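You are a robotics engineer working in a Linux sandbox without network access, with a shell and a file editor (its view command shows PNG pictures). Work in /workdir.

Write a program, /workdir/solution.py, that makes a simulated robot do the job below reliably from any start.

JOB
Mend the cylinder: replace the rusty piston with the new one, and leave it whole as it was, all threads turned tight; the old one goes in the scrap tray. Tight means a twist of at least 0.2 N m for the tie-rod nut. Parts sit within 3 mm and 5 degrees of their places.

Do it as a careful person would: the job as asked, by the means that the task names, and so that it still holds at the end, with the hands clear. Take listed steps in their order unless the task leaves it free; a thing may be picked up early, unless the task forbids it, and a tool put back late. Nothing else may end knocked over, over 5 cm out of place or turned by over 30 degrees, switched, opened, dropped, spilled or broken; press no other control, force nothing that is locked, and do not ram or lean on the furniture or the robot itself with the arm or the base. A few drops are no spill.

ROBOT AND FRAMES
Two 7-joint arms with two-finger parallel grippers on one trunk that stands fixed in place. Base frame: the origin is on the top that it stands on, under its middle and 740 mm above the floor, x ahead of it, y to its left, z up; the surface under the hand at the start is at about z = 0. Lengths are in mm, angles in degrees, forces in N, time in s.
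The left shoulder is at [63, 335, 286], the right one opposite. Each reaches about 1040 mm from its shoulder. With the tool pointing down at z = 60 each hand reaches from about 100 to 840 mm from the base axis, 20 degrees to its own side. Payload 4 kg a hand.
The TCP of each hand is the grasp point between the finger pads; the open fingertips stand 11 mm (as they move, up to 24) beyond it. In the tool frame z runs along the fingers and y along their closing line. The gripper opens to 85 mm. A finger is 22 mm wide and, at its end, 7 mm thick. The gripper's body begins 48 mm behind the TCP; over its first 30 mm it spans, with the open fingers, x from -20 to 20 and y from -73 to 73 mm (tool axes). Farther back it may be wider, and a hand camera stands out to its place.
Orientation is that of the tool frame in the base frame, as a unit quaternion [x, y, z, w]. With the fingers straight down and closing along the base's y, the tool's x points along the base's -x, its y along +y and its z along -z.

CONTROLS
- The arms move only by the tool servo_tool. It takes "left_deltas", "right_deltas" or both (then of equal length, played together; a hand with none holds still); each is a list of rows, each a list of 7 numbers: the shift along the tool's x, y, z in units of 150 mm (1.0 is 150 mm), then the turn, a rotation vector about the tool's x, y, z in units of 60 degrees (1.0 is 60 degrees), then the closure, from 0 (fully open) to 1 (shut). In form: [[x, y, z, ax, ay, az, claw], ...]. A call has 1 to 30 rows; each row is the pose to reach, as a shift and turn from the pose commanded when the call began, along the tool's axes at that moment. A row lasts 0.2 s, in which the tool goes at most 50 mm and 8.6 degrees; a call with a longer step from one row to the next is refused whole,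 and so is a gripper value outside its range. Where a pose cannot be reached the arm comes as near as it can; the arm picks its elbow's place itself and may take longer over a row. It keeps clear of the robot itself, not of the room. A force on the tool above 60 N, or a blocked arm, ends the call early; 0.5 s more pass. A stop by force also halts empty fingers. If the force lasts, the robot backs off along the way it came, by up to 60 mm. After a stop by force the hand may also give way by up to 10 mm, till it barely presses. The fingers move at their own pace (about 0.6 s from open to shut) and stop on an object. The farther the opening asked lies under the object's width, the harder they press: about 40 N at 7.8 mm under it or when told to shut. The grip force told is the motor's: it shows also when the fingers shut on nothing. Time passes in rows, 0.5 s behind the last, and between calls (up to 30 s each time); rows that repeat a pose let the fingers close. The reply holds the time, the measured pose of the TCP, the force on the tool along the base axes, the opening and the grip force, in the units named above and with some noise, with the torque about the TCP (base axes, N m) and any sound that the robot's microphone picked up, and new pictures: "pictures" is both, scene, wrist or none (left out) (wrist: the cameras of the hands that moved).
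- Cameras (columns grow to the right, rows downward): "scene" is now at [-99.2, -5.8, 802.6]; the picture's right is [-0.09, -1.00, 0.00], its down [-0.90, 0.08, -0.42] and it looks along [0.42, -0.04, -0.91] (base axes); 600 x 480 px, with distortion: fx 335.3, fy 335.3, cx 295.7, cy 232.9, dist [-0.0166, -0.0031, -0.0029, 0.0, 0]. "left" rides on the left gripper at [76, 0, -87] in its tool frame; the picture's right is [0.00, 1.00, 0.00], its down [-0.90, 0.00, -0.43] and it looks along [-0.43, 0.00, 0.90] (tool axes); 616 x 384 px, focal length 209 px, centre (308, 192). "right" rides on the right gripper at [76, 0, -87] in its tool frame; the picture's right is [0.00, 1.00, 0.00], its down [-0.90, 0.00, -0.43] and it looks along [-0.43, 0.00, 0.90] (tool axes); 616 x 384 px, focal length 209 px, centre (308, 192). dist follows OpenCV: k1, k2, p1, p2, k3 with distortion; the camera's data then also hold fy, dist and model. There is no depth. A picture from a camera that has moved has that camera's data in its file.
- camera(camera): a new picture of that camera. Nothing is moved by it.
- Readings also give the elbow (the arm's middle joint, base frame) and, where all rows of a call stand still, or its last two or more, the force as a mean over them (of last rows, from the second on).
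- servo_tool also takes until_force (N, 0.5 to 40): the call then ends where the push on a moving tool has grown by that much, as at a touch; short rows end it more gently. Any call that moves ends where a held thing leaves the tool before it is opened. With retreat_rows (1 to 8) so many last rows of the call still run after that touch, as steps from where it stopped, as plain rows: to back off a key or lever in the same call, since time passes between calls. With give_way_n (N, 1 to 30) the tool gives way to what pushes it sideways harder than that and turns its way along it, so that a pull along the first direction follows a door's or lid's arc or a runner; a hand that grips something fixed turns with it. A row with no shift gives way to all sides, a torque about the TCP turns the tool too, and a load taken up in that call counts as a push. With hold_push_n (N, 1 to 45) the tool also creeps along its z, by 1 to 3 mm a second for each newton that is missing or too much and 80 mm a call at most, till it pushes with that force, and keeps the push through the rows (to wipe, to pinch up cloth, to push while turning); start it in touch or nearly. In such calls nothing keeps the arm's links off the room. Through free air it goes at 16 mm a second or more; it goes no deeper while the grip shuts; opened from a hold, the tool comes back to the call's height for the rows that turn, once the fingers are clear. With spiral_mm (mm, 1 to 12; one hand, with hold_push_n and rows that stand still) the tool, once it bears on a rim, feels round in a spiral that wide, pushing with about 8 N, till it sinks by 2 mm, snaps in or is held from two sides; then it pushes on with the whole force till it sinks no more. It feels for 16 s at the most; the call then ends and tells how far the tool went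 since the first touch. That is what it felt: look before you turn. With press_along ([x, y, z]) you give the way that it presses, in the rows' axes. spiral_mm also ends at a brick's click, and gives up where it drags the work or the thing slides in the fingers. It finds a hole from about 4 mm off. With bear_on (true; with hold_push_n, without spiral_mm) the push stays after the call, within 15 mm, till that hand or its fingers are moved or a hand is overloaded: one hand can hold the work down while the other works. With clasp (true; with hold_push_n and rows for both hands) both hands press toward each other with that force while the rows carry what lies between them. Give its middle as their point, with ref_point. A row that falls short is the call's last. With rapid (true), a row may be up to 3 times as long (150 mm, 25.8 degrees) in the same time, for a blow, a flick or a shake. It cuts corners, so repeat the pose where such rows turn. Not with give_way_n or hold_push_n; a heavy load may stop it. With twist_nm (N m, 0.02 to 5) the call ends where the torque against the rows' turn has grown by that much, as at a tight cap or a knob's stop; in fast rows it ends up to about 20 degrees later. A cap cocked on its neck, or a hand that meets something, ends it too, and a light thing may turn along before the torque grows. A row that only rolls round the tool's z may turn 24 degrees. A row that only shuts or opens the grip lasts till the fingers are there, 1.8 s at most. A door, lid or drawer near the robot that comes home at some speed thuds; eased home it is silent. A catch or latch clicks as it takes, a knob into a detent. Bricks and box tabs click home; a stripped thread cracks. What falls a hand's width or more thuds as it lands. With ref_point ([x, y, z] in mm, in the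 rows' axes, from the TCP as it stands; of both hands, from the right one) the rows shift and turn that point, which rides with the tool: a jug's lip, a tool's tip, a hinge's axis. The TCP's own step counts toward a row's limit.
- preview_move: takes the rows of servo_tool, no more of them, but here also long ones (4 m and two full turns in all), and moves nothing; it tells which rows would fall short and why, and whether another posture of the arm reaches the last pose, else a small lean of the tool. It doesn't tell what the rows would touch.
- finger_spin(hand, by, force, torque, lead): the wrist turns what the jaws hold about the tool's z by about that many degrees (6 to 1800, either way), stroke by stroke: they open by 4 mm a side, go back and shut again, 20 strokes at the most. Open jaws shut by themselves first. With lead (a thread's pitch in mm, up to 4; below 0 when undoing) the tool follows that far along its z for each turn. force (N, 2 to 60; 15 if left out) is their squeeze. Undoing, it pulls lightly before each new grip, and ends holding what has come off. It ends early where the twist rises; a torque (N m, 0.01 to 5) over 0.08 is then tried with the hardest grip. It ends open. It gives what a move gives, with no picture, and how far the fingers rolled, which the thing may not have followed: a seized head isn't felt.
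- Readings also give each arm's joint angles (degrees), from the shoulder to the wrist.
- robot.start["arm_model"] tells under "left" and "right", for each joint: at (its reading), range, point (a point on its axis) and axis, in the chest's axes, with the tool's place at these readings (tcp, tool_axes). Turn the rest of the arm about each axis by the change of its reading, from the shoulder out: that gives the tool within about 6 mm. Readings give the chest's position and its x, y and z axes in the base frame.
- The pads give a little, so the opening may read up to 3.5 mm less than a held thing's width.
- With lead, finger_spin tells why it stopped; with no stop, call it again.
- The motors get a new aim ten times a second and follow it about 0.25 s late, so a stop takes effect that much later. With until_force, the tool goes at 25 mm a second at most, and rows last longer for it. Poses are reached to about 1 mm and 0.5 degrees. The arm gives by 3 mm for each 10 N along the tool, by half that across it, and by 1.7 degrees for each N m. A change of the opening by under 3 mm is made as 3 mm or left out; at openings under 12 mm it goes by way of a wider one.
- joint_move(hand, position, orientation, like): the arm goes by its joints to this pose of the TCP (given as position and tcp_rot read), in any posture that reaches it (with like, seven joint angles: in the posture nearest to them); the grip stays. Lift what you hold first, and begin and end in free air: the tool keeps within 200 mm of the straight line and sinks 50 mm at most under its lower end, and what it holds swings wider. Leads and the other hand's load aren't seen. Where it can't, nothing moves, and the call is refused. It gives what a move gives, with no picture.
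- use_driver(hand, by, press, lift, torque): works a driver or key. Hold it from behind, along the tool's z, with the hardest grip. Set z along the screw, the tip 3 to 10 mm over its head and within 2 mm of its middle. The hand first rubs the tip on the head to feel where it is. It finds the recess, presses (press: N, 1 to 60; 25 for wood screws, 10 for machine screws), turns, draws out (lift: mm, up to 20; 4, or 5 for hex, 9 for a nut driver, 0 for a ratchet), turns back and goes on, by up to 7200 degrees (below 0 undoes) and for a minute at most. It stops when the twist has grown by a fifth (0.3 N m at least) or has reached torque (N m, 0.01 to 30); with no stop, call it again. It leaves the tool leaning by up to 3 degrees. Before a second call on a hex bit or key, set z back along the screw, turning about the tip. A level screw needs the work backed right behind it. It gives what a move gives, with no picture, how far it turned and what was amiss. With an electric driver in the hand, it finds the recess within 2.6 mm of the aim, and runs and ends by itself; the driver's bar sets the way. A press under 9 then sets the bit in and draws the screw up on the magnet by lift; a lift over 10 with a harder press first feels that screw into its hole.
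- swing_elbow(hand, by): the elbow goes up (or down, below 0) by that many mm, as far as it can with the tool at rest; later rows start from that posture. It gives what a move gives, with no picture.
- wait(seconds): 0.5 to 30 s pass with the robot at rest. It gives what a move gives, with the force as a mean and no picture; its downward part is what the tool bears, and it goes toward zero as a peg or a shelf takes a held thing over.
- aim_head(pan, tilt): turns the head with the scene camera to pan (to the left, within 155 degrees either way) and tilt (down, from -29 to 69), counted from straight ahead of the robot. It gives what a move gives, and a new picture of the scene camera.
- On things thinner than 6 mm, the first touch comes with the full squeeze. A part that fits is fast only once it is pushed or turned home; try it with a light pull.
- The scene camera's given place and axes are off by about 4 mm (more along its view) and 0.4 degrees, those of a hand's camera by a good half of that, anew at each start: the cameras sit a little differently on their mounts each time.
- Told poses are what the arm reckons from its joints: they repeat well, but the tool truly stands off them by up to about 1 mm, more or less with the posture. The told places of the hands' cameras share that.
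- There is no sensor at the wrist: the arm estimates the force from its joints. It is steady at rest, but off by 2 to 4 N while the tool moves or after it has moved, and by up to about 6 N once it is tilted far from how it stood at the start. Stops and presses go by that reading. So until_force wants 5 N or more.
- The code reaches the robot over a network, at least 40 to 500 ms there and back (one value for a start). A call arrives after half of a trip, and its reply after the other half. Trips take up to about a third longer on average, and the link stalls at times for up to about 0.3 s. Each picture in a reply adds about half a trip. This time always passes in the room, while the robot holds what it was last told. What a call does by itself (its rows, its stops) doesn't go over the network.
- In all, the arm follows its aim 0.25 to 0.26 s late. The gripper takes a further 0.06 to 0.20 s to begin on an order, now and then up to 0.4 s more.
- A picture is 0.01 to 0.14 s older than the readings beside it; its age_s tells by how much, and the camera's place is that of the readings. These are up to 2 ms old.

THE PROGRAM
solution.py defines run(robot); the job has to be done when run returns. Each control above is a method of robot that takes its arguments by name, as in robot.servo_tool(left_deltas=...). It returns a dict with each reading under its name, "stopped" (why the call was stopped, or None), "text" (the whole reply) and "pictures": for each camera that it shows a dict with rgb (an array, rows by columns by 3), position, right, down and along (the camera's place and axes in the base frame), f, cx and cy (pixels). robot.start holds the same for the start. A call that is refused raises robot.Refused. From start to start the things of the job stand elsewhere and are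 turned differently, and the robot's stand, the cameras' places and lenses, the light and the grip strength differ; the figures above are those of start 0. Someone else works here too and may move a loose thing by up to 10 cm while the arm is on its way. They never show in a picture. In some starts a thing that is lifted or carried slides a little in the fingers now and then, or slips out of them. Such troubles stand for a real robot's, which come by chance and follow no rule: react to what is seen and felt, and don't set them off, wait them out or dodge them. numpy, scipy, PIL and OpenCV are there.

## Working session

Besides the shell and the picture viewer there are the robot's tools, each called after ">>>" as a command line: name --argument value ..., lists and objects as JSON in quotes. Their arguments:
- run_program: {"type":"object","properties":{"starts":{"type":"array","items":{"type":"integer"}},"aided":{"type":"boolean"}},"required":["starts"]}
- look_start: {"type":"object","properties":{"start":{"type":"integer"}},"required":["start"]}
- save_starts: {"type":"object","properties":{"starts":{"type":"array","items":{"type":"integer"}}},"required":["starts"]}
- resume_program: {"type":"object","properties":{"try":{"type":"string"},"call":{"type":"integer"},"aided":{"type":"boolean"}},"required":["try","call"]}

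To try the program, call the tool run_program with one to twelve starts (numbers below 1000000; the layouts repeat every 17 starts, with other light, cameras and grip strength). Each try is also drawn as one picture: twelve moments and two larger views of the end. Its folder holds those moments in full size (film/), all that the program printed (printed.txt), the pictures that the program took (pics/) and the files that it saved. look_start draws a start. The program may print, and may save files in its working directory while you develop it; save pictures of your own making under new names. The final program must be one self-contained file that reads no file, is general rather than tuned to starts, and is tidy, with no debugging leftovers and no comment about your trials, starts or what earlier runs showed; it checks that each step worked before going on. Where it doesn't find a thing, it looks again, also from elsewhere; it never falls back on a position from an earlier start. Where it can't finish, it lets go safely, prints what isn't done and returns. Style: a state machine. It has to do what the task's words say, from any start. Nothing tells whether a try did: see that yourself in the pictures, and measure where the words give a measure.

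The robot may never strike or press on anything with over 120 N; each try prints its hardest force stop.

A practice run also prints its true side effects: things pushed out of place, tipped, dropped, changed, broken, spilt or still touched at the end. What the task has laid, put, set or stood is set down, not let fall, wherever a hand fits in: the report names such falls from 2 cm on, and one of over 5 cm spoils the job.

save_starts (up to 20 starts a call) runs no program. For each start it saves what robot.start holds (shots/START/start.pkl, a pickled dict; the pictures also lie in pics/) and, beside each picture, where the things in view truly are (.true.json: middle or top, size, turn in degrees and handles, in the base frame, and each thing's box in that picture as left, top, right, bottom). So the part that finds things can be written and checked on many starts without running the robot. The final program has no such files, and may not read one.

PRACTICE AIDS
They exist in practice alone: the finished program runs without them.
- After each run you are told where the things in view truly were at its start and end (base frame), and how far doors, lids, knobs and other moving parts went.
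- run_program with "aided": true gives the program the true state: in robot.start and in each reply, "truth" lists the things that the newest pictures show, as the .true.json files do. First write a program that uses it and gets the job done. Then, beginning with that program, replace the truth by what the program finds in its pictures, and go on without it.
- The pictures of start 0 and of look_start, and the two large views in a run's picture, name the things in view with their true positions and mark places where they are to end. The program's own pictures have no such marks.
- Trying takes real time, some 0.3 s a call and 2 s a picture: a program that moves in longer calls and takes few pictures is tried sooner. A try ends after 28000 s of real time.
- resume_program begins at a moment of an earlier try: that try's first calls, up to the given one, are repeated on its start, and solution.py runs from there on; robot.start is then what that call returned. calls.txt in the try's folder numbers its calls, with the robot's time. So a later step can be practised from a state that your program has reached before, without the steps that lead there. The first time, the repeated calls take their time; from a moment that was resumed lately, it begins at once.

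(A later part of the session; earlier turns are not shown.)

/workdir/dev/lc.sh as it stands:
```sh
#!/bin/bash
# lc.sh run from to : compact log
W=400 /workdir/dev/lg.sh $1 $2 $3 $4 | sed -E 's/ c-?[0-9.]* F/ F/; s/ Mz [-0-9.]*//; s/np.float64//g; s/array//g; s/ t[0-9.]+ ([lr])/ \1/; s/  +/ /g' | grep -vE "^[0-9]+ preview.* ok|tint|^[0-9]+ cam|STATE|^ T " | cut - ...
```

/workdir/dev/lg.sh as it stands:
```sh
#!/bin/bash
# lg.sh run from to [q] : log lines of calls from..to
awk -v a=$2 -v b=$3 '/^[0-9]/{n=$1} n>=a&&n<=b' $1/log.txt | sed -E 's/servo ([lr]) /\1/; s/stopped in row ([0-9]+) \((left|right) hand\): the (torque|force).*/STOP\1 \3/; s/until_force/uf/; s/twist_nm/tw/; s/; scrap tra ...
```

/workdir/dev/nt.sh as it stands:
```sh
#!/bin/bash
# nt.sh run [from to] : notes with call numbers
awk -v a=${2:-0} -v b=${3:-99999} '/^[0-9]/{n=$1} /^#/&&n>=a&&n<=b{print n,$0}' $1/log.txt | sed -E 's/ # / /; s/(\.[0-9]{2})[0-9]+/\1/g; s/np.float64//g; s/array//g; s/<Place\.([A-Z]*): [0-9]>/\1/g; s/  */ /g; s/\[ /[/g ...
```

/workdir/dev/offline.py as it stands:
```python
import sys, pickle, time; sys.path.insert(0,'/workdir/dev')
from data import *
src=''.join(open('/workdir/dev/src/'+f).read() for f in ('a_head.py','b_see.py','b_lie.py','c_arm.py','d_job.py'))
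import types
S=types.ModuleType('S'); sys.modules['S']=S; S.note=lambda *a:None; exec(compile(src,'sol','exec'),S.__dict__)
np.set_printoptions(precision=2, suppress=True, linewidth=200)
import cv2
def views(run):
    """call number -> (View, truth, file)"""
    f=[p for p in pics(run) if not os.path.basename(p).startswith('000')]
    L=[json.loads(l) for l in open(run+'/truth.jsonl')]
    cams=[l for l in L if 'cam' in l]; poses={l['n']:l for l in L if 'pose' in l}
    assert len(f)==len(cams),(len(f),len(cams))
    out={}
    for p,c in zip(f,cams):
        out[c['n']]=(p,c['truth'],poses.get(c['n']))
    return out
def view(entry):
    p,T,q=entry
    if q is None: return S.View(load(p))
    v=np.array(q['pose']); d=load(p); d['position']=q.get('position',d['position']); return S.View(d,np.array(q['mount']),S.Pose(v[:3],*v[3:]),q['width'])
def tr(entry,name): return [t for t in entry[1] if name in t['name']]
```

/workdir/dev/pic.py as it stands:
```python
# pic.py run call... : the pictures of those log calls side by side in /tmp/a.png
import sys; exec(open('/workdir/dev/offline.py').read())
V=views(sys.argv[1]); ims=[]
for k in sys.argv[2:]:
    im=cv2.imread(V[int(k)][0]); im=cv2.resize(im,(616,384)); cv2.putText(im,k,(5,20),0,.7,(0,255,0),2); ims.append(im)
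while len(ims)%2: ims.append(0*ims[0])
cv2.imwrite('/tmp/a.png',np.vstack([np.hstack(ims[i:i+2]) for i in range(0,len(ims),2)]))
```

>>> run_program --starts '[240,241,242,243,244,245,246,247,248,249,250,251]' --aided true

```text
start 240: the program ran to its end; ended at 2142 s after 905 calls; force stops 0; side effects: none; picture: runs/035_start240/film.png
truly, at the start (base frame, mm): new piston middle [171.0, 392.0, 50.0], turned 16.0 degrees; cylinder head middle [153.0, 211.0, 92.0], turned 90.0 degrees; tie-rod nut middle [177.0, 180.0, 108.0], turned 90.0 degrees; tie-rod nut middle [177.0, 242.0, 108.0], turned 90.0 degrees; tie-rod nut middle [115.0, 180.0, 108.0], turned 90.0 degrees; tie-rod nut middle [115.0, 242.0, 108.0], turned 90.0 degrees; rusty piston middle [146.0, 211.0, 80.0], turned 90.0 degrees; scrap tray top [183.0, -94.0, 4.0], turned 54.0 degrees; scrap tray middle [183.0, -94.0, 15.0], turned 54.0 degrees
truly, at the end (base frame, mm): new piston middle [146.0, 211.0, 80.0], turned -34.0 degrees; cylinder head middle [153.0, 212.0, 92.0], turned 90.0 degrees; tie-rod nut middle [177.0, 180.0, 108.0], turned 133.0 degrees; tie-rod nut middle [177.0, 242.0, 108.0], turned 56.0 degrees; tie-rod nut middle [115.0, 180.0, 108.0], turned -142.0 degrees; tie-rod nut middle [115.0, 242.0, 108.0], turned 180.0 degrees; rusty piston middle [181.0, -97.0, 54.0], turned 70.0 degrees; scrap tray top [183.0, -94.0, 4.0], turned 54.0 degrees
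remove_nut: the part has slipped out of the fingers
fit_piston: the fingers missed the new piston
The cylinder is mended.

start 241: the program ran to its end; ended at 1499 s after 639 calls; force stops 0; side effects: none; picture: runs/035_start241/film.png
truly, at the start (base frame, mm): new piston middle [384.0, 25.0, 50.0], turned -171.0 degrees; cylinder head middle [247.0, 39.0, 92.0], turned -90.0 degrees; tie-rod nut middle [223.0, 70.0, 108.0], turned -90.0 degrees; tie-rod nut middle [223.0, 8.0, 108.0], turned -90.0 degrees; tie-rod nut middle [285.0, 70.0, 108.0], turned -90.0 degrees; tie-rod nut middle [285.0, 8.0, 108.0], turned -90.0 degrees; rusty piston middle [254.0, 39.0, 80.0], turned -90.0 degrees; scrap tray top [274.0, 376.0, 4.0], turned -127.0 degrees; cylinder leaflet middle [541.0, 40.0, 133.0], turned -89.0 degrees; stock carton middle [599.0, 356.0, 45.0], turned -91.0 degrees; stock carton middle [599.0, 536.0, 60.0], turned -89.0 degrees; black solenoid middle [369.0, -221.0, 16.0], turned -93.0 degrees; scrap tray middle [274.0, 376.0, 15.0], turned -127.0 degrees; stock carton middle [599.0, -278.0, 50.0], turned -89.0 degrees; green solenoid middle [389.0, -341.0, 16.0], turned -99.0 degrees
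truly, at the end (base frame, mm): new piston middle [254.0, 39.0, 80.0], turned 124.0 degrees; cylinder head middle [247.0, 39.0, 92.0], turned -90.0 degrees; tie-rod nut middle [223.0, 70.0, 108.0], turned -69.0 degrees; tie-rod nut middle [223.0, 8.0, 108.0], turned -75.0 degrees; tie-rod nut middle [285.0, 70.0, 108.0], turned -134.0 degrees; tie-rod nut middle [285.0, 8.0, 108.0], turned -43.0 degrees; rusty piston middle [270.0, 376.0, 54.0], turned 121.0 degrees; scrap tray top [274.0, 376.0, 4.0], turned -127.0 degrees; scrap tray middle [274.0, 376.0, 15.0], turned -127.0 degrees; green solenoid middle [389.0, -341.0, 16.0], turned -99.0 degrees
_fit_nut_logged: the nut is not where it was
The cylinder is mended.

start 242: the program ran to its end; ended at 1429 s after 608 calls; force stops 0; side effects: none; picture: runs/035_start242/film.png
truly, at the start (base frame, mm): new piston middle [369.0, -108.0, 50.0], turned -109.0 degrees; cylinder head middle [247.0, -111.0, 92.0], turned -90.0 degrees; tie-rod nut middle [223.0, -80.0, 108.0], turned -90.0 degrees; tie-rod nut middle [223.0, -142.0, 108.0], turned -90.0 degrees; tie-rod nut middle [285.0, -80.0, 108.0], turned -90.0 degrees; tie-rod nut middle [285.0, -142.0, 108.0], turned -90.0 degrees; rusty piston middle [254.0, -111.0, 80.0], turned -90.0 degrees; scrap tray top [193.0, 120.0, 4.0], turned -126.0 degrees; stock carton middle [599.0, -428.0, 50.0], turned -89.0 degrees; black solenoid middle [369.0, -371.0, 16.0], turned -93.0 degrees; stock carton middle [599.0, -608.0, 65.0], turned -90.0 degrees; green solenoid middle [389.0, -491.0, 16.0], turned -99.0 degrees; cylinder leaflet middle [573.0, -111.0, 133.0], turned -87.0 degrees; stock carton middle [599.0, 206.0, 45.0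], turned -91.0 degrees
truly, at the end (base frame, mm): new piston middle [254.0, -111.0, 80.0], turned -161.0 degrees; cylinder head middle [247.0, -111.0, 92.0], turned -90.0 degrees; tie-rod nut middle [223.0, -80.0, 108.0], turned -81.0 degrees; tie-rod nut middle [223.0, -142.0, 108.0], turned -75.0 degrees; tie-rod nut middle [285.0, -80.0, 108.0], turned -98.0 degrees; tie-rod nut middle [285.0, -142.0, 108.0], turned -78.0 degrees; rusty piston middle [190.0, 125.0, 54.0], turned -83.0 degrees; scrap tray top [193.0, 120.0, 4.0], turned -126.0 degrees; green solenoid middle [389.0, -491.0, 16.0], turned -99.0 degrees; black solenoid middle [369.0, -371.0, 16.0], turned -93.0 degrees
The cylinder is mended.

start 243: the program ran to its end; ended at 1464 s after 634 calls; force stops 0; side effects: none; picture: runs/035_start243/film.png
truly, at the start (base frame, mm): new piston middle [356.0, -35.0, 50.0], turned 1.0 degrees; cylinder head middle [247.0, -161.0, 92.0], turned -90.0 degrees; tie-rod nut middle [223.0, -130.0, 108.0], turned -90.0 degrees; tie-rod nut middle [223.0, -192.0, 108.0], turned -90.0 degrees; tie-rod nut middle [285.0, -130.0, 108.0], turned -90.0 degrees; tie-rod nut middle [285.0, -192.0, 108.0], turned -90.0 degrees; rusty piston middle [254.0, -161.0, 80.0], turned -90.0 degrees; scrap tray top [185.0, 169.0, 4.0], turned -90.0 degrees; cylinder leaflet middle [529.0, -160.0, 133.0], turned -92.0 degrees; stock carton middle [599.0, 156.0, 45.0], turned -91.0 degrees; black solenoid middle [369.0, -421.0, 16.0], turned -93.0 degrees; green solenoid middle [389.0, -541.0, 16.0], turned -99.0 degrees; stock carton middle [599.0, -478.0, 50.0], turned -90.0 degrees
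truly, at the end (base frame, mm): new piston middle [255.0, -161.0, 80.0], turned -44.0 degrees; cylinder head middle [248.0, -160.0, 92.0], turned -90.0 degrees; tie-rod nut middle [223.0, -130.0, 108.0], turned -72.0 degrees; tie-rod nut middle [223.0, -192.0, 108.0], turned -72.0 degrees; tie-rod nut middle [285.0, -130.0, 108.0], turned 159.0 degrees; tie-rod nut middle [285.0, -192.0, 108.0], turned -77.0 degrees; rusty piston middle [182.0, 167.0, 54.0], turned -55.0 degrees; scrap tray top [185.0, 169.0, 4.0], turned -90.0 degrees; green solenoid middle [389.0, -541.0, 16.0], turned -99.0 degrees; black solenoid middle [369.0, -421.0, 16.0], turned -93.0 degrees
fit_head: the head is not where it was
The cylinder is mended.

start 244: the program ran to its end; ended at 1419 s after 623 calls; force stops 0; side effects: none; picture: runs/035_start244/film.png
truly, at the start (base frame, mm): new piston middle [108.0, -124.0, 50.0], turned 68.0 degrees; cylinder head middle [197.0, 39.0, 92.0], turned -90.0 degrees; tie-rod nut middle [173.0, 70.0, 108.0], turned -90.0 degrees; tie-rod nut middle [173.0, 8.0, 108.0], turned -90.0 degrees; tie-rod nut middle [235.0, 70.0, 108.0], turned -90.0 degrees; tie-rod nut middle [235.0, 8.0, 108.0], turned -90.0 degrees; rusty piston middle [204.0, 39.0, 80.0], turned -90.0 degrees; scrap tray top [220.0, 299.0, 4.0], turned -96.0 degrees; stock carton middle [549.0, 536.0, 60.0], turned -90.0 degrees; stock carton middle [549.0, 356.0, 45.0], turned -91.0 degrees; cylinder leaflet middle [511.0, 39.0, 133.0], turned -92.0 degrees; scrap tray middle [220.0, 299.0, 15.0], turned -96.0 degrees; black solenoid middle [319.0, -221.0, 16.0], turned -93.0 degrees
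truly, at the end (base frame, mm): new piston middle [204.0, 39.0, 80.0], turned 59.0 degrees; cylinder head middle [197.0, 39.0, 92.0], turned -90.0 degrees; tie-rod nut middle [173.0, 70.0, 108.0], turned -73.0 degrees; tie-rod nut middle [173.0, 8.0, 108.0], turned -68.0 degrees; tie-rod nut middle [235.0, 70.0, 108.0], turned -127.0 degrees; tie-rod nut middle [235.0, 8.0, 108.0], turned -39.0 degrees; rusty piston middle [212.0, 290.0, 54.0], turned -82.0 degrees; scrap tray top [220.0, 299.0, 4.0], turned -96.0 degrees; stock carton middle [549.0, 536.0, 60.0], turned -90.0 degrees; green solenoid middle [339.0, -341.0, 16.0], turned -99.0 degrees; stock carton middle [549.0, -458.0, 65.0], turned -90.0 degrees; valve cartridge middle [277.0, -797.0, 44.0], turned -90.0 degrees
The cylinder is mended.

start 245: the program ran to its end; ended at 1437 s after 606 calls; force stops 0; side effects: none; picture: runs/035_start245/film.png
truly, at the start (base frame, mm): new piston middle [299.0, -286.0, 50.0], turned 129.0 degrees; cylinder head middle [247.0, -111.0, 92.0], turned -90.0 degrees; tie-rod nut middle [223.0, -80.0, 108.0], turned -90.0 degrees; tie-rod nut middle [223.0, -142.0, 108.0], turned -90.0 degrees; tie-rod nut middle [285.0, -80.0, 108.0], turned -90.0 degrees; tie-rod nut middle [285.0, -142.0, 108.0], turned -90.0 degrees; rusty piston middle [254.0, -111.0, 80.0], turned -90.0 degrees; scrap tray top [227.0, 198.0, 4.0], turned -77.0 degrees; cylinder leaflet middle [570.0, -114.0, 133.0], turned -91.0 degrees; black solenoid middle [369.0, -371.0, 16.0], turned -93.0 degrees; stock carton middle [599.0, 206.0, 45.0], turned -91.0 degrees; green solenoid middle [389.0, -491.0, 16.0], turned -99.0 degrees; stock carton middle [599.0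, -428.0, 50.0], turned -90.0 degrees
truly, at the end (base frame, mm): new piston middle [254.0, -111.0, 80.0], turned 169.0 degrees; cylinder head middle [247.0, -111.0, 92.0], turned -90.0 degrees; tie-rod nut middle [223.0, -80.0, 108.0], turned -75.0 degrees; tie-rod nut middle [223.0, -142.0, 108.0], turned -63.0 degrees; tie-rod nut middle [285.0, -80.0, 108.0], turned -84.0 degrees; tie-rod nut middle [285.0, -142.0, 108.0], turned -74.0 degrees; rusty piston middle [222.0, 185.0, 54.0], turned -66.0 degrees; scrap tray top [227.0, 198.0, 4.0], turned -77.0 degrees; green solenoid middle [389.0, -491.0, 16.0], turned -99.0 degrees; black solenoid middle [369.0, -371.0, 16.0], turned -93.0 degrees
The cylinder is mended.

start 246: the program ran to its end; ended at 1566 s after 631 calls; force stops 0; side effects: none; picture: runs/035_start246/film.png
truly, at the start (base frame, mm): new piston middle [242.0, -370.0, 50.0], turned 86.0 degrees; cylinder head middle [247.0, -161.0, 92.0], turned -90.0 degrees; tie-rod nut middle [223.0, -130.0, 108.0], turned -90.0 degrees; tie-rod nut middle [223.0, -192.0, 108.0], turned -90.0 degrees; tie-rod nut middle [285.0, -130.0, 108.0], turned -90.0 degrees; tie-rod nut middle [285.0, -192.0, 108.0], turned -90.0 degrees; rusty piston middle [254.0, -161.0, 80.0], turned -90.0 degrees; scrap tray top [180.0, 54.0, 4.0], turned -103.0 degrees; green solenoid middle [389.0, -541.0, 16.0], turned -99.0 degrees; black solenoid middle [369.0, -421.0, 16.0], turned -93.0 degrees; cylinder leaflet middle [548.0, -161.0, 133.0], turned -90.0 degrees; stock carton middle [599.0, -478.0, 50.0], turned -89.0 degrees; stock carton middle [599.0, -658.0, 65.0], turned -90.0 degrees; scrap tray middle [180.0, 54.0, 15.0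], turned -103.0 degrees
truly, at the end (base frame, mm): new piston middle [254.0, -161.0, 80.0], turned 133.0 degrees; cylinder head middle [247.0, -161.0, 92.0], turned -90.0 degrees; tie-rod nut middle [223.0, -130.0, 108.0], turned -69.0 degrees; tie-rod nut middle [223.0, -192.0, 108.0], turned -75.0 degrees; tie-rod nut middle [285.0, -130.0, 108.0], turned -96.0 degrees; tie-rod nut middle [285.0, -192.0, 108.0], turned -76.0 degrees; rusty piston middle [172.0, 55.0, 54.0], turned -90.0 degrees; scrap tray top [180.0, 54.0, 4.0], turned -103.0 degrees; green solenoid middle [389.0, -541.0, 16.0], turned -99.0 degrees; black solenoid middle [369.0, -421.0, 16.0], turned -93.0 degrees
fit_piston: the new piston has slid in the fingers
The cylinder is mended.

start 247: the program ran to its end; ended at 1408 s after 602 calls; force stops 0; side effects: none; picture: runs/035_start247/film.png
truly, at the start (base frame, mm): new piston middle [359.0, -107.0, 50.0], turned 142.0 degrees; cylinder head middle [247.0, -211.0, 92.0], turned -90.0 degrees; tie-rod nut middle [223.0, -180.0, 108.0], turned -90.0 degrees; tie-rod nut middle [223.0, -242.0, 108.0], turned -90.0 degrees; tie-rod nut middle [285.0, -180.0, 108.0], turned -90.0 degrees; tie-rod nut middle [285.0, -242.0, 108.0], turned -90.0 degrees; rusty piston middle [254.0, -211.0, 80.0], turned -90.0 degrees; scrap tray top [165.0, 74.0, 4.0], turned -79.0 degrees; cylinder leaflet middle [543.0, -213.0, 133.0], turned -92.0 degrees; stock carton middle [599.0, 106.0, 45.0], turned -91.0 degrees; black solenoid middle [369.0, -471.0, 16.0], turned -93.0 degrees; green solenoid middle [389.0, -591.0, 16.0], turned -99.0 degrees; stock carton middle [599.0, -528.0, 50.0], turned -90.0 degrees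; stock carton middle [599.0, -708.0, 65.0], turned -90.0 degrees; stock carton middle [599.0, 286.0, 60.0], turned -90.0 degrees
truly, at the end (base frame, mm): new piston middle [254.0, -211.0, 80.0], turned 127.0 degrees; cylinder head middle [247.0, -211.0, 92.0], turned -90.0 degrees; tie-rod nut middle [223.0, -180.0, 108.0], turned -75.0 degrees; tie-rod nut middle [223.0, -242.0, 108.0], turned -35.0 degrees; tie-rod nut middle [285.0, -180.0, 108.0], turned 108.0 degrees; tie-rod nut middle [285.0, -242.0, 108.0], turned -77.0 degrees; rusty piston middle [164.0, 74.0, 54.0], turned -87.0 degrees; scrap tray top [165.0, 74.0, 4.0], turned -79.0 degrees; black solenoid middle [369.0, -471.0, 16.0], turned -93.0 degrees; green solenoid middle [389.0, -591.0, 16.0], turned -99.0 degrees
The cylinder is mended.

start 248: the program ran to its end; ended at 1861 s after 672 calls; force stops 0; side effects: none; picture: runs/035_start248/film.png
truly, at the start (base frame, mm): new piston middle [137.0, -231.0, 50.0], turned 143.0 degrees; cylinder head middle [247.0, -11.0, 92.0], turned -90.0 degrees; tie-rod nut middle [223.0, 20.0, 108.0], turned -90.0 degrees; tie-rod nut middle [223.0, -42.0, 108.0], turned -90.0 degrees; tie-rod nut middle [285.0, 20.0, 108.0], turned -90.0 degrees; tie-rod nut middle [285.0, -42.0, 108.0], turned -90.0 degrees; rusty piston middle [254.0, -11.0, 80.0], turned -90.0 degrees; scrap tray top [259.0, 308.0, 4.0], turned -54.0 degrees; cylinder leaflet middle [548.0, -11.0, 133.0], turned -90.0 degrees; stock carton middle [599.0, 306.0, 45.0], turned -91.0 degrees; scrap tray middle [259.0, 308.0, 15.0], turned -54.0 degrees; black solenoid middle [369.0, -271.0, 16.0], turned -93.0 degrees; stock carton middle [599.0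, -328.0, 50.0], turned -90.0 degrees; green solenoid middle [389.0, -391.0, 16.0], turned -99.0 degrees; stock carton middle [599.0, 486.0, 60.0], turned -90.0 degrees
truly, at the end (base frame, mm): new piston middle [254.0, -11.0, 80.0], turned 146.0 degrees; cylinder head middle [247.0, -11.0, 92.0], turned -90.0 degrees; tie-rod nut middle [223.0, 20.0, 108.0], turned -75.0 degrees; tie-rod nut middle [223.0, -42.0, 108.0], turned -78.0 degrees; tie-rod nut middle [285.0, 20.0, 108.0], turned -100.0 degrees; tie-rod nut middle [285.0, -42.0, 108.0], turned -87.0 degrees; rusty piston middle [251.0, 310.0, 54.0], turned -76.0 degrees; scrap tray top [259.0, 308.0, 4.0], turned -54.0 degrees; green solenoid middle [389.0, -391.0, 16.0], turned -99.0 degrees
_fit_nut_logged: the part has slipped out of the fingers
The cylinder is mended.

start 249: the program ran to its end; ended at 1537 s after 641 calls; force stops 0; side effects: none; picture: runs/035_start249/film.png
truly, at the start (base frame, mm): new piston middle [96.0, -223.0, 50.0], turned -8.0 degrees; cylinder head middle [247.0, -111.0, 92.0], turned -90.0 degrees; tie-rod nut middle [223.0, -80.0, 108.0], turned -90.0 degrees; tie-rod nut middle [223.0, -142.0, 108.0], turned -90.0 degrees; tie-rod nut middle [285.0, -80.0, 108.0], turned -90.0 degrees; tie-rod nut middle [285.0, -142.0, 108.0], turned -90.0 degrees; rusty piston middle [254.0, -111.0, 80.0], turned -90.0 degrees; scrap tray top [227.0, 234.0, 4.0], turned -105.0 degrees; cylinder leaflet middle [501.0, -111.0, 133.0], turned -89.0 degrees; stock carton middle [599.0, 206.0, 45.0], turned -91.0 degrees; black solenoid middle [369.0, -371.0, 16.0], turned -93.0 degrees; stock carton middle [599.0, -428.0, 50.0], turned -89.0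 degrees; green solenoid middle [389.0, -491.0, 16.0], turned -99.0 degrees; stock carton middle [599.0, 386.0, 60.0], turned -89.0 degrees; stock carton middle [599.0, -608.0, 65.0], turned -90.0 degrees
truly, at the end (base frame, mm): new piston middle [254.0, -111.0, 80.0], turned 116.0 degrees; cylinder head middle [248.0, -111.0, 92.0], turned -90.0 degrees; tie-rod nut middle [223.0, -80.0, 108.0], turned 88.0 degrees; tie-rod nut middle [223.0, -142.0, 108.0], turned -33.0 degrees; tie-rod nut middle [285.0, -80.0, 108.0], turned -85.0 degrees; tie-rod nut middle [285.0, -142.0, 108.0], turned -112.0 degrees; rusty piston middle [228.0, 227.0, 54.0], turned -65.0 degrees; scrap tray top [227.0, 234.0, 4.0], turned -105.0 degrees; green solenoid middle [389.0, -491.0, 16.0], turned -99.0 degrees; black solenoid middle [369.0, -371.0, 16.0], turned -93.0 degrees
fit_piston: the fingers missed the new piston
fit_piston: the new piston is not where it was
The cylinder is mended.

start 250: the program ran to its end; ended at 1500 s after 612 calls; force stops 0; side effects: none; picture: runs/035_start250/film.png
truly, at the start (base frame, mm): new piston middle [287.0, -173.0, 50.0], turned 52.0 degrees; cylinder head middle [247.0, -11.0, 92.0], turned -90.0 degrees; tie-rod nut middle [223.0, 20.0, 108.0], turned -90.0 degrees; tie-rod nut middle [223.0, -42.0, 108.0], turned -90.0 degrees; tie-rod nut middle [285.0, 20.0, 108.0], turned -90.0 degrees; tie-rod nut middle [285.0, -42.0, 108.0], turned -90.0 degrees; rusty piston middle [254.0, -11.0, 80.0], turned -90.0 degrees; scrap tray top [297.0, 215.0, 4.0], turned -74.0 degrees; scrap tray middle [297.0, 215.0, 15.0], turned -74.0 degrees; cylinder leaflet middle [548.0, -11.0, 133.0], turned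 -90.0 degrees; black solenoid middle [369.0, -271.0, 16.0], turned -93.0 degrees; stock carton middle [599.0, 306.0, 45.0], turned -91.0 degrees; stock carton middle [599.0, -328.0, 50.0], turned -90.0 degrees; green solenoid middle [389.0, -391.0, 16.0], turned -99.0 degrees; stock carton middle [599.0, 486.0, 60.0], turned -90.0 degrees
truly, at the end (base frame, mm): new piston middle [254.0, -11.0, 80.0], turned 97.0 degrees; cylinder head middle [247.0, -11.0, 92.0], turned -91.0 degrees; tie-rod nut middle [223.0, 20.0, 108.0], turned -81.0 degrees; tie-rod nut middle [223.0, -42.0, 108.0], turned -76.0 degrees; tie-rod nut middle [285.0, 20.0, 108.0], turned -92.0 degrees; tie-rod nut middle [285.0, -42.0, 108.0], turned 81.0 degrees; rusty piston middle [296.0, 207.0, 54.0], turned -58.0 degrees; scrap tray top [297.0, 215.0, 4.0], turned -74.0 degrees; green solenoid middle [389.0, -391.0, 16.0], turned -99.0 degrees
The cylinder is mended.

start 251: the program ran to its end; ended at 2949 s after 1452 calls; force stops 0; side effects: none; picture: runs/035_start251/film.png
truly, at the start (base frame, mm): new piston middle [215.0, -356.0, 50.0], turned -142.0 degrees; cylinder head middle [197.0, -161.0, 92.0], turned -90.0 degrees; tie-rod nut middle [173.0, -130.0, 108.0], turned -90.0 degrees; tie-rod nut middle [173.0, -192.0, 108.0], turned -90.0 degrees; tie-rod nut middle [235.0, -130.0, 108.0], turned -90.0 degrees; tie-rod nut middle [235.0, -192.0, 108.0], turned -90.0 degrees; rusty piston middle [204.0, -161.0, 80.0], turned -90.0 degrees; scrap tray top [163.0, 67.0, 4.0], turned -99.0 degrees; cylinder leaflet middle [404.0, -161.0, 133.0], turned -90.0 degrees; green solenoid middle [339.0, -541.0, 16.0], turned -99.0 degrees;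 stock carton middle [549.0, -478.0, 50.0], turned -90.0 degrees; black solenoid middle [319.0, -421.0, 16.0], turned -93.0 degrees; stock carton middle [549.0, -658.0, 65.0], turned -90.0 degrees; stock carton middle [549.0, 156.0, 45.0], turned -91.0 degrees
truly, at the end (base frame, mm): new piston middle [204.0, -161.0, 80.0], turned -132.0 degrees; cylinder head middle [197.0, -161.0, 92.0], turned -90.0 degrees; tie-rod nut middle [173.0, -130.0, 108.0], turned -38.0 degrees; tie-rod nut middle [173.0, -192.0, 108.0], turned 144.0 degrees; tie-rod nut middle [235.0, -130.0, 108.0], turned -47.0 degrees; tie-rod nut middle [235.0, -192.0, 108.0], turned -72.0 degrees; rusty piston middle [154.0, 66.0, 54.0], turned -87.0 degrees; scrap tray top [163.0, 67.0, 4.0], turned -99.0 degrees; green solenoid middle [339.0, -541.0, 16.0], turned -99.0 degrees; black solenoid middle [319.0, -421.0, 16.0], turned -93.0 degrees; stock carton middle [549.0, -658.0, 65.0], turned -90.0 degrees; stock carton middle [549.0, -478.0, 50.0], turned -90.0 degrees
remove_nut: the part has slipped out of the fingers
retrieve: the fingers met something on the way to the nut
search: the nut is not to be found
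retrieve: the fingers met something on the way to the nut
search: the nut is not to be found
retrieve: the fingers met something on the way to the nut
search: the nut is not to be found
retrieve: something is in the way of the nut, or it hangs low
fit_piston: the new piston has slid in the fingers
fit_piston: the new piston has slid in the fingers
_fit_nut_logged: the nut is out of reach
The cylinder is mended.
```

```bash
cd /workdir; for r in runs/035_*; do echo "$r $(grep -E '^# (yaws|spun)' $r/log.txt | tr '\n' ' ')"; done; W=150 dev/nt.sh runs/035_start251 | grep -v tint | head -120
```

```text
runs/035_start240 # yaws 56.0 -135.0 180.0 135.0 # yaws 56.0 -142.0 180.0 133.0 # spun 56.0 -142.0 180.0 133.0 
runs/035_start241 # yaws -134.0 -58.0 -77.0 -39.0 # yaws -134.0 -74.0 -77.0 -42.0 # spun -134.0 -75.0 -69.0 -43.0 
runs/035_start242 # yaws -98.0 -68.0 -79.0 -75.0 # yaws -98.0 -74.0 -80.0 -76.0 # spun -98.0 -75.0 -81.0 -78.0 
runs/035_start243 # yaws 159.0 -69.0 -72.0 -76.0 # yaws 159.0 -72.0 -73.0 -77.0 # spun 159.0 -72.0 -72.0 -77.0 
runs/035_start244 # yaws -127.0 -69.0 -72.0 -38.0 # yaws -127.0 -74.0 -73.0 -38.0 # spun -127.0 -68.0 -73.0 -39.0 
runs/035_start245 # yaws -84.0 -60.0 -65.0 -74.0 # yaws -83.0 -63.0 -75.0 -75.0 # spun -84.0 -63.0 -75.0 -74.0 
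runs/035_start246 # yaws -96.0 -69.0 -69.0 -75.0 # yaws -96.0 -75.0 -69.0 -76.0 # spun -96.0 -75.0 -69.0 -76.0 
runs/035_start247 # yaws 108.0 -31.0 -74.0 -76.0 # yaws 108.0 -35.0 -74.0 -77.0 # spun 108.0 -35.0 -75.0 -77.0 
runs/035_start248 # yaws -100.0 -72.0 -79.0 -89.0 # yaws -100.0 -79.0 -80.0 -89.0 # spun -100.0 -78.0 -75.0 -87.0 
runs/035_start249 # yaws -85.0 -26.0 88.0 -112.0 # yaws -85.0 -32.0 88.0 -112.0 # spun -85.0 -33.0 88.0 -112.0 
runs/035_start250 # yaws -92.0 -69.0 -81.0 82.0 # yaws -92.0 -74.0 -81.0 81.0 # spun -92.0 -76.0 -81.0 81.0 
runs/035_start251 # yaws -47.0 159.0 -37.0 -70.0 # yaws -47.0 143.0 -38.0 -73.0 # spun -47.0 144.0 -38.0 -72.0 
 STATE SURVEY
9 STATE MEASURE
29 calibrated [-0.52 -1.64 -1.65 -0.29 0.05 0.05] [204.15 -161.03] -0.3 0.16 179.7
29 STATE REMOVE_NUT
75 STATE REMOVE_NUT
115 PRINT remove_nut: the part has slipped out of the fingers
117 STATE SEARCH
126 examine [254.59 -72.28] 3 []
126 astray 0.16 [243.04 -98.24 6.6 ] ((90.41), -7.29)
133 changes (0.13, ([287, 42])) (0.06, ([167, 606])) (0.23, ([287, 27])) (0.2, ([293, 42]))
142 examine [287 42] 3 [(([286.57, 24.83]), 0.0, 0.0, BENCH)]
142 astray 0.37 [293.57 42.87 2.99] ((73.76), -102.74)
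142 STATE RETRIEVE
147 righting 73.77 0.0 [291.88 35.38 19.99 -162.74 -12 0 ] [348.15 258.97 21 -133.85 -12 0 ]
160 STATE SEARCH
169 examine [349.25 257.94] 3 []
169 astray 0.08 [398.52 204.73 4 ] ((74.19), -114.31)
175 changes (0.18, ([290, 45])) (0.18, ([299, 42])) (0.13, ([302, 60]))
184 examine [290 45] 3 []
184 astray 0.31 [300.89 43.01 0 ] ((74.84), -74.09)
193 examine [300.89 43.01] 3 [(([302.61, 21.83]), 0.0, 0.0, BENCH)]
193 astray 0.36 [300.6 43.35 0.66] ((76.21), -76.41)
193 STATE RETRIEVE
198 righting 76.21 0.0 [302.43 35.8 17.66 -166.41 -22 0 ] [348.15 258.97 21 -133.85 -22 0 ]
203 PRINT retrieve: the fingers met something on the way to the nut
208 STATE SEARCH
217 examine [300.6 43.35] 3 [(([300.93, 20.12]), 0.0, 0.0, BENCH)]
217 astray 0.27 [303 43.38 0.1 ] ((78.86), -83.00)
223 changes (0.17, ([290, 45])) (0.17, ([299, 42])) (0.13, ([302, 60]))
232 examine [290 45] 3 [(([302.33, 20.96]), 0.0, 0.0, BENCH)]
232 astray 0.24 [303.14 43.14 0 ] ((76.21), -84.52)
241 examine [280.75 -96.75] 3 [(([300.17, 17.31]), 0.0, 0.0, BENCH)]
241 astray 0.2 [286.76 -108.53 0 ] ((74.00), 43.32)
250 examine [186.78 -62.55] 3 [(([299.06, 20.83]), 0.0, 0.0, BENCH)]
250 astray 0.16 [166.12 -94.86 6.34] ((94.89), 106.49)
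259 examine [204.15 -161.03] 3 []
259 astray 0.21 [156.71 -103.58 12.37] ((0.33), 160.84)
268 examine [298.12 -195.23] 3 []
268 astray 0.29 [323.87 -217.6 1.12] ((92.63), 178.01)
277 examine [323.87 -217.6 ] 3 []
277 astray 0.26 [320.23 -217.51 0.05] ((1.56), 120.36)
287 examine [110.18 -126.83] 3 []
287 astray 0.27 [164.82 -106.77 0.65] ((0.79), 137.20)
296 examine [221.51 -259.51] 3 []
296 astray 0.24 [170.11 -252.53 1.3 ] ((74.04), 82.67)
305 examine [127.55 -225.31] 3 []
305 astray 0.2 [172.84 -252.67 0 ] ((74.02), 92.15)
305 PRINT search: the nut is not to be found
311 STATE SEARCH
320 examine [300.6 43.35] 3 []
320 astray 0.33 [302.24 42.55 2.18] ((74.70), -83.42)
329 examine [302.24 42.55] 3 [(([300.93, 19.94]), 0.0, 0.0, BENCH)]
329 astray 0.33 [302.99 43.53 0 ] ((77.67), -81.63)
335 changes (0.17, ([290, 45])) (0.17, ([299, 42])) (0.12, ([302, 60]))
344 examine [290 45] 3 [(([302.5 , 21.58]), 0.0, 0.0, BENCH)]
344 astray 0.33 [303.69 43.58 0.02] ((78.80), -84.00)
344 STATE RETRIEVE
349 righting 78.8 0.0 [304.51 35.78 17.02 -144.01 -12 0 ] [348.15 258.97 21 -133.85 -12 0 ]
351 PRINT retrieve: the fingers met something on the way to the nut
356 STATE SEARCH
365 examine [303.69 43.58] 3 []
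365 astray 0.29 [289.41 38.16 4 ] ((74.10), 16.41)
374 examine [289.41 38.16] 3 []
374 astray 0.28 [291.63 37.59 0 ] ((90.94), -61.45)
380 changes (0.13, ([335, -153])) (0.13, ([305, -111])) (0.13, ([308, 48])) (0.11, ([344, -207])) (0.16, ([299, 39])) (0.13, ([308, -120])) (0.12, ([3
389 examine [308 48] 3 []
389 astray 0.29 [300.56 38.62 0.55] ((90.23), -75.33)
398 examine [300.56 38.62] 3 []
398 astray 0.28 [301.65 28.5 0 ] ((94.22), -71.92)
407 examine [305 -111] 3 []
407 astray 0.18 [269.13 -88.89 0 ] ((0.13), -54.16)
416 examine [335 -153] 3 []
416 astray 0.2 [292.03 -187.64 0 ] ((92.06), -131.07)
425 examine [305 -12] 3 [(([299.06, 8.81]), 0.0, 0.0, BENCH)]
425 astray 0.25 [293.99 26.03 0.71] ((90.25), 158.61)
434 examine [344 -207] 3 []
434 astray 0.25 [324.95 -216.19 0.24] ((2.33), 140.00)
444 examine [305 102] 2 []
444 astray 0.22 [280.56 135.68 3 ] ((73.96), -163.30)
458 examine [302 -69] 3 []
458 astray 0.23 [269.57 -97.34 0.69] ((90.18), -175.89)
467 examine [221.51 -62.55] 3 []
467 astray 0.22 [165.65 -98.67 3.72] ((90.00), -91.36)
476 examine [298.12 -126.83] 3 []
476 astray 0.24 [243.93 -100.71 0 ] ((74.29), 90.83)
485 examine [127.55 -96.75] 3 []
485 astray 0.24 [165.54 -71.44 0.01] ((89.99), -87.22)
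494 examine [204.15 -161.03] 3 []
494 astray 0.21 [164.68 -106.06 7.91] ((3.41), 174.27)
503 examine [280.75 -225.31] 3 []
503 astray 0.3 [329.55 -216.45 3.98] ((92.59), 176.47)
512 examine [329.55 -216.45] 3 []
512 astray 0.27 [324.46 -216.72 0 ] ((6.08), 137.75)
521 examine [110.18 -195.23] 3 []
521 astray 0.24 [167.2 -251.33 0.15] ((88.64), 89.20)
530 examine [186.78 -259.51] 3 []
530 astray 0.24 [165.55 -223.05 0 ] ((90.01), -85.05)
530 PRINT search: the nut is not to be found
536 STATE SEARCH
545 examine [303.69 43.58] 3 [(([299.09, 12.76]), 0.0, 0.0, BENCH)]
545 astray 0.35 [301.23 39.3 0 ] ((90.05), -77.20)
554 examine [301.23 39.3 ] 3 []
554 astray 0.33 [302.42 30.15 0 ] ((107.75), -77.78)
561 changes (0.13, ([335, -153])) (0.13, ([305, -111])) (0.13, ([308, 48])) (0.11, ([344, -207])) (0.14, ([308, -123])) (0.14, ([299, 42])) (0.12, ([3
570 examine [308 48] 3 []
570 astray 0.36 [300.85 39 0 ] ((89.92), -76.77)
570 STATE RETRIEVE
575 righting 89.93 0.0 [302.68 31.21 17 -166.78 -22 0 ] [324.15 234.97 21 60.21 -22 0 ]
580 PRINT retrieve: the fingers met something on the way to the nut
585 STATE SEARCH
594 examine [300.85 39 ] 3 []
594 astray 0.24 [305.48 32.15 1.77] ((89.84), -85.75)
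601 changes (0.13, ([335, -153])) (0.13, ([305, -111])) (0.11, ([344, -207])) (0.09, ([308, 45])) (0.14, ([305, 0])) (0.13, ([308, -123])) (0.08, ([30
611 examine [305 -111] 3 []
611 astray 0.27 [266.61 -118 8.11] ((0.38), -150.22)
620 examine [266.61 -118 ] 3 []
620 astray 0.21 [267.67 -119.49 9.25] ((0.51), -86.98)
629 examine [305 0] 3 []
629 astray 0.23 [306.58 23.08 0 ] ((101.27), -83.23)
638 examine [335 -153] 3 []
```

```bash
cd /workdir; grep -nE "^  T" runs/035_start251/log.txt | sed -n '1,400p' | awk -F: '{print $1": "$2}' | grep -oE "^[0-9]+:|nut [^;]*" | tr '\n' ' ' | sed -E 's/ ([0-9]+:)/\n\1/g' | sed -E 's/nut (173|235),[^t]*t[0-9.a-zA-Z]* ?//g' | awk '{k=$0; sub(/^[0-9]+: */,"",k); if(k!=p && k!=""){print; p=k}}' | head -40; python3 dev/pic.py runs/035_start251 136 139 142 187 190 193; W=150 dev/nt.sh runs/035_start251 638 1100| grep -v tint | grep -vE "astray 0\.[012]|examine" | head -60
```

```text
137: nut 295,44,11 y-153.0 t74 nut 324,162,14 y155.0 t0 
203: nut 301,43,11 y-123.0 t74 nut 324,162,14 y155.0 t0 
279: nut 301,43,11 y-125.0 t74 nut 324,162,14 y155.0 t0 
524: nut 302,39,12 y-171.0 t90 nut 324,162,14 y155.0 t0 
895: nut 303,33,12 y-170.0 t90 nut 324,162,14 y155.0 t0 
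1241: nut 261,207,11 y165.0 t74 nut 324,162,14 y155.0 t0 
1283: nut 281,228,11 y-171.0 t74 nut 324,162,14 y155.0 t0 
1320: nut 279,226,14 y39.0 t0 nut 324,162,14 y155.0 t0 
1456: nut 288,128,14 y-42.0 t0 nut 279,226,14 y39.0 t0 nut 324,162,14 y155.0 t0 nut 73,-126,14 y-172.0 t0
1603: nut 288,128,14 y-42.0 t0 nut 279,226,14 y39.0 t0 nut 73,-126,14 y-172.0 t0
1669: nut 288,128,14 y-42.0 t0 nut 11,-174,14 y0.0 t0 nut 73,-126,14 y-172.0 t0
1695: nut 288,128,14 y-42.0 t0 nut 73,-126,14 y-172.0 t0
1759: nut 169,-131,159 y-11.0 t1 nut 73,-126,14 y-172.0 t0
1806: nut 73,-126,14 y-172.0 t0
665 astray 0.3 [328.87 -240.73 4 ] ((90.15), 178.70)
753 PRINT search: the nut is not to be found
759 STATE SEARCH
768 astray 0.35 [302.62 33.41 0.02] ((90.06), -76.88)
777 astray 0.43 [303.87 34.44 0 ] ((95.80), -80.92)
777 STATE RETRIEVE
782 righting 95.81 0.0 [305.12 26.58 17 -20.93 32 0 ] [348.15 258.97 21 -133.85 32 0 ]
791 PRINT retrieve: something is in the way of the nut, or it hangs low
807 STATE SEARCH
816 astray 0.57 [261.62 207.87 0.06] ((78.54), -150.98)
816 STATE RETRIEVE
818 righting 78.55 0 [254.76 204.07 17.06 29.01 -12 0 ] [276.15 222.97 21 53.66 -12 0 ]
834 STATE SEARCH
844 astray 0.56 [280.53 228.61 0.11] ((75.23), -126.77)
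844 STATE RETRIEVE
846 righting 75.24 75.24 [275.9 222.42 17.11 -126.78 -32 0 ] [276.15 222.97 21 53.66 43.24 0 ]
859 STATE SEARCH
871 STATE REMOVE_NUT
920 STATE REMOVE_NUT
968 STATE REMOVE_HEAD
984 STATE SCRAP_PISTON
993 tray depth 71.49
999 STATE FIT_PISTON
1012 hold [[3.14 0.23]]
1012 PRINT fit_piston: the new piston has slid in the fingers
1023 STATE FIT_PISTON
1036 hold [[3.21 0.41]]
1036 PRINT fit_piston: the new piston has slid in the fingers
1051 STATE FIT_PISTON
1072 hold [[-0.13 -0.18]]
1080 STATE FIT_HEAD
1093 hold [[-0.25 0.11] [-0.45 0.26]]
1099 STATE FIT_NUT
```

View /tmp/a.png

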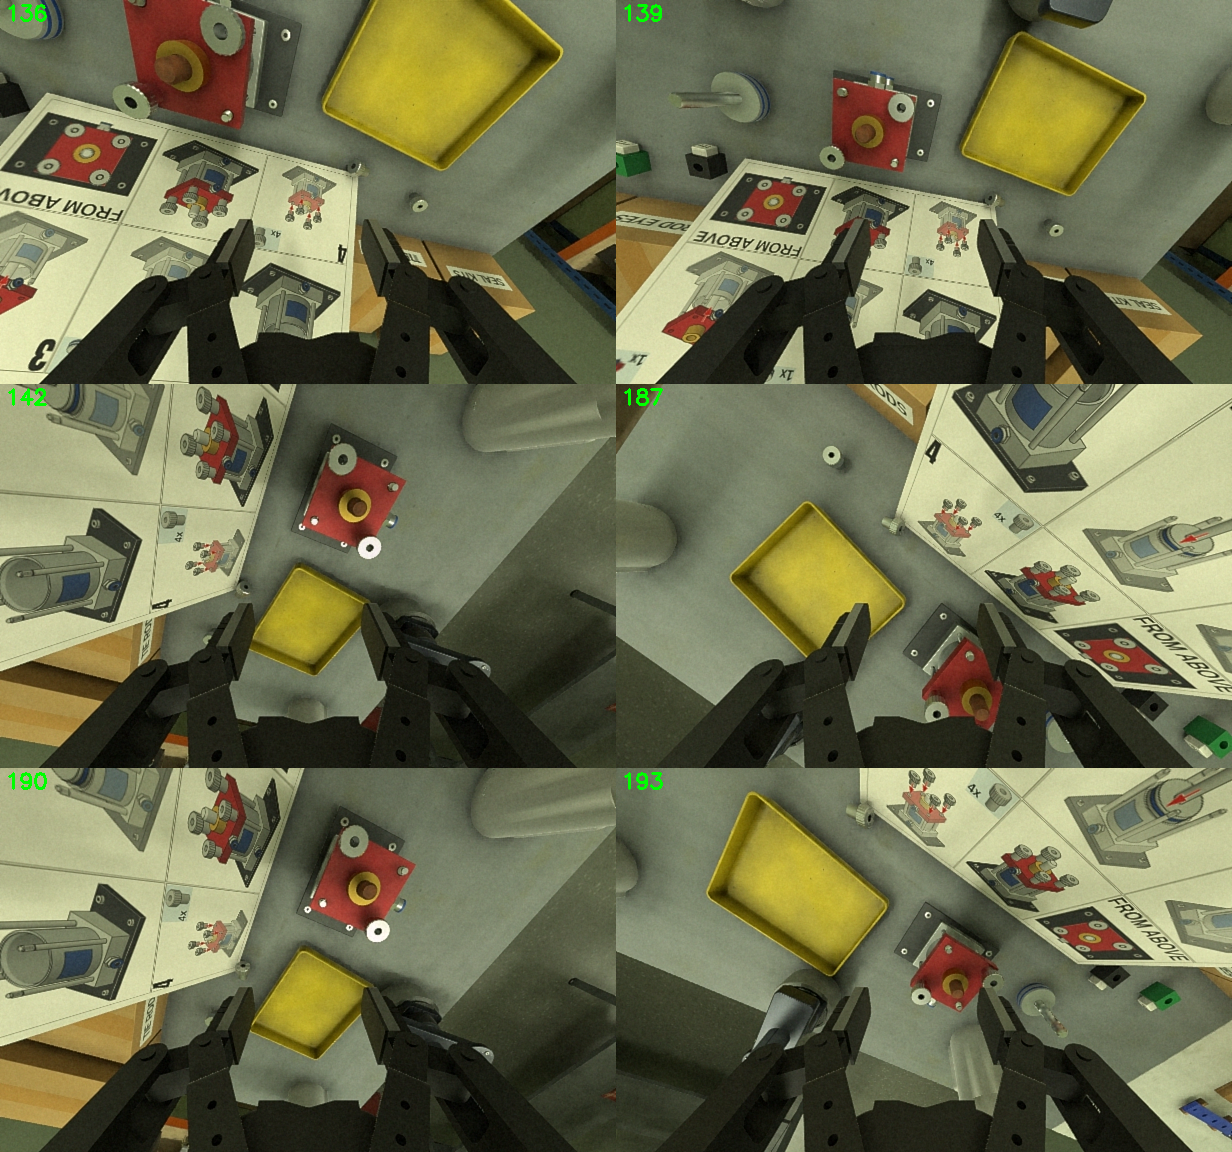

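```bash
cd /workdir; W=170 dev/lc.sh runs/035_start251 147 160; W=170 dev/lc.sh runs/035_start251 198 204;  W=170 dev/lc.sh runs/035_start251 782 807; grep -n "leaflet" runs/035_start251/*.txt | head -3 | cut -c1-200
```

```text
# righting 73.77 0 [ 291.88 35.38 19.99 -162.74 -12. 0. ] [ 348.15 258.97 21. -133.85 -12. 0. ]
148 l n=30 o=42 p 292.9 35.9 112.8 h-162.6 t-12 F 1.7 -1.1 -1.1 w 42.5 0.1 
149 l n=2 o=42 p 293.6 35.9 55.6 h-162.6 t-12 F 0.9 -3 0.3 w 42.5 0 
150 l n=1 o=42 p 291.8 34.9 57 h-162.6 t-12 F 1.5 -1.3 0.7 w 42.5 0.2 
151 luf=9 n=8 o=42 p 292 34.9 20.7 h-162.6 t-12 F 0 -0.5 2.6 w 42.5 0.4 
152 l n=2 o=15 p 292.2 33.1 26.4 h-162.8 t-12.4 F 0.6 2 13.5 w 16 1.2 
153 luf=20 n=4 o=15 p 291.8 35.6 39.4 h-162.6 t-12 F -0.6 0.3 0.5 w 15.6 0.2 
154 l n=7 o=15 p 290.9 35.7 170.2 h-162.6 t-12.1 F 2.4 -1.9 0.1 w 15.6 0.1 
155 l n=8 o=15 p 348.8 258.4 168.2 h-133.8 t-11.9 F -0.1 -0.3 0.6 w 15.6 0 
156 l n=6 o=15 p 348.1 257.9 65.1 h-133.9 t-11.9 F -0.4 0.4 1.1 w 15.6 0 
157 luf=9 n=7 o=15 p 348.8 258.4 33.9 h-133.9 t-11.9 F 0.4 -1.7 0.5 w 15.6 0.1 
158 luf=7 n=18 o=15 p 347.9 257.9 13.3 h-133.9 t-11.9 F -0.2 0.4 0.6 w 15.6 0.1 STOP13 force
159 l n=2 o=35 p 349.2 257.9 13.2 h-133.9 t-11.9 F 0.8 -0.3 0.6 w 35.5 0.1 
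160 l n=2 o=35 p 348.9 257.5 53.9 h-134.1 t-11.9 F 0.7 -1.2 0.4 w 35.5 0 
# righting 76.21 0 [ 302.43 35.8 17.66 -166.41 -22. 0. ] [ 348.15 258.97 21. -133.85 -22. 0. ]
199 l n=30 o=42 p 302.4 34.9 142 h-166.2 t-22 F 1.1 1 0.3 w 41.7 0 
200 l n=3 o=42 p 302.3 35.1 54.4 h-166.2 t-22 F -0.1 -1.6 0.5 w 41.7 0.1 
201 l n=1 o=42 p 302.8 35 54.6 h-166.3 t-22 F 0.1 -1.6 0.9 w 41.7 0.1 
202 l n=1 o=42 p 302.7 36.2 53.6 h-166.3 t-22.1 F 2.1 -0.8 -1.1 w 41.7 0 
203 luf=9 n=8 o=42 p 302.5 36.3 25.1 h-166.7 t-22.1 F -0.7 0.4 0 w 41.7 0.1 STOP8 force
# PRINT retrieve: the fingers met something on the way to the nut
204 l n=2 o=51 p 303.3 36 25.5 h-166.8 t-22.1 F 0.6 -0.7 0.2 w 50.7 0.3 
# righting 95.81 0 [305.12 26.58 17. -20.93 32. 0. ] [ 348.15 258.97 21. -133.85 32. 0. ]
783 l n=30 o=42 p 305.2 25.4 54.2 h-20.9 t32.3 F 0.5 -0.7 1 w 42.1 0.1 
784 l n=1 o=42 p 304.9 26.5 52.9 h-21 t32.3 F 0.5 -0.9 -0.3 w 42.1 0 
785 luf=9 n=8 o=42 p 305.2 26 17.7 h-21 t32.3 F 1 -1.3 0 w 42.1 0 
786 l n=2 o=15 p 305.2 26.1 17.8 h-20.9 t32.2 F 0.9 -0.3 0 w 27.3 49 
787 luf=20 n=4 o=15 p 305 26.7 36.2 h-21 t32.3 F 0.1 -1.2 -1.6 w 27.3 48.6 
788 l n=7 o=15 p 304.5 25.6 169.6 h-21 t32.3 F -0.1 -1.8 0.3 w 27.3 48.9 
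789 l n=16 o=15 p 348.8 259.8 170.7 h-134 t31.9 F 1.9 -0.2 0 w 27.3 48.5 
790 l n=6 o=15 p 348.8 259.7 69.2 h-133.9 t31.2 F -3.2 0.6 8.5 w 27.3 48.8 
791 luf=9 n=7 o=15 p 348 259.4 68.6 h-134.2 t31.2 F -1 0.2 2.9 w 27.3 48.8 STOP2 force
# PRINT retrieve: something is in the way of the nut, or it hangs low
792 l n=6 o=15 p 350.5 258.9 169 h-134 t31.7 F 1.5 -2.5 -0.9 w 27.3 48.7 
793 preview l n=17 o=45 SHORT left hand would fall short: row 7, 8, 9, 10, 11, 12, 13, 14, 15, 16, 17 (row 7: joint 4 at its end (1 is at the shoulder); short by 6 mm and
794 preview l n=18 o=45 SHORT left hand would fall short: row 7, 8, 9, 10, 11, 12, 13, 14, 15, 16, 17, 18 (row 7: joint 4 at its end (1 is at the shoulder); short by 3 mm
795 preview l n=19 o=45 SHORT left hand would fall short: row 7, 8, 9, 10, 11, 12, 13, 14, 15, 16, 17, 18, 19 (row 7: joint 4 at its end (1 is at the shoulder); short by 
797 l n=4 o=15 p 252.8 199.2 168.9 h-114.4 t30.9 F 0.7 -1.4 0.5 w 27.3 48.5 
798 l n=6 o=15 p 251.6 198.8 65.4 h-114.4 t30.9 F 2.1 -2.3 0.8 w 27.3 49.4 
799 luf=9 n=7 o=15 p 252.1 198.8 34.3 h-114.2 t30.9 F 1.2 -1.7 -0.9 w 27.3 48.6 
800 luf=7 n=18 o=15 p 252.2 198.8 17.7 h-114.4 t30.9 F 1.6 -0.5 -0.3 w 27.3 48.2 STOP11 force
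801 l n=2 o=35 p 252.2 198.8 17.7 h-114.4 t30.9 F 1.7 -0.8 -1.2 w 35.5 0.1 
802 l n=2 o=35 p 252 199.2 53.1 h-114.4 t30.7 F 1.1 -0.5 -0.3 w 35.9 0 
803 l n=2 o=45 p 252 199 53 h-114.3 t31.3 F 2.4 0 0.3 w 44.9 0 
804 l n=6 o=45 p 251.4 199.7 169.7 h-114.4 t31.1 F 2.5 -0.3 -0.1 w 44.9 0 
806 l n=21 o=85 p 279.7 539.3 390.9 h0.1 t-0.2 F 1.9 0.6 0.4 w 84.6 0 
807 t1567.4 joint l p 280 539.1 391.4 h0 t-0.5 F 1 -0.4 0.5 w 84.6 0 
```

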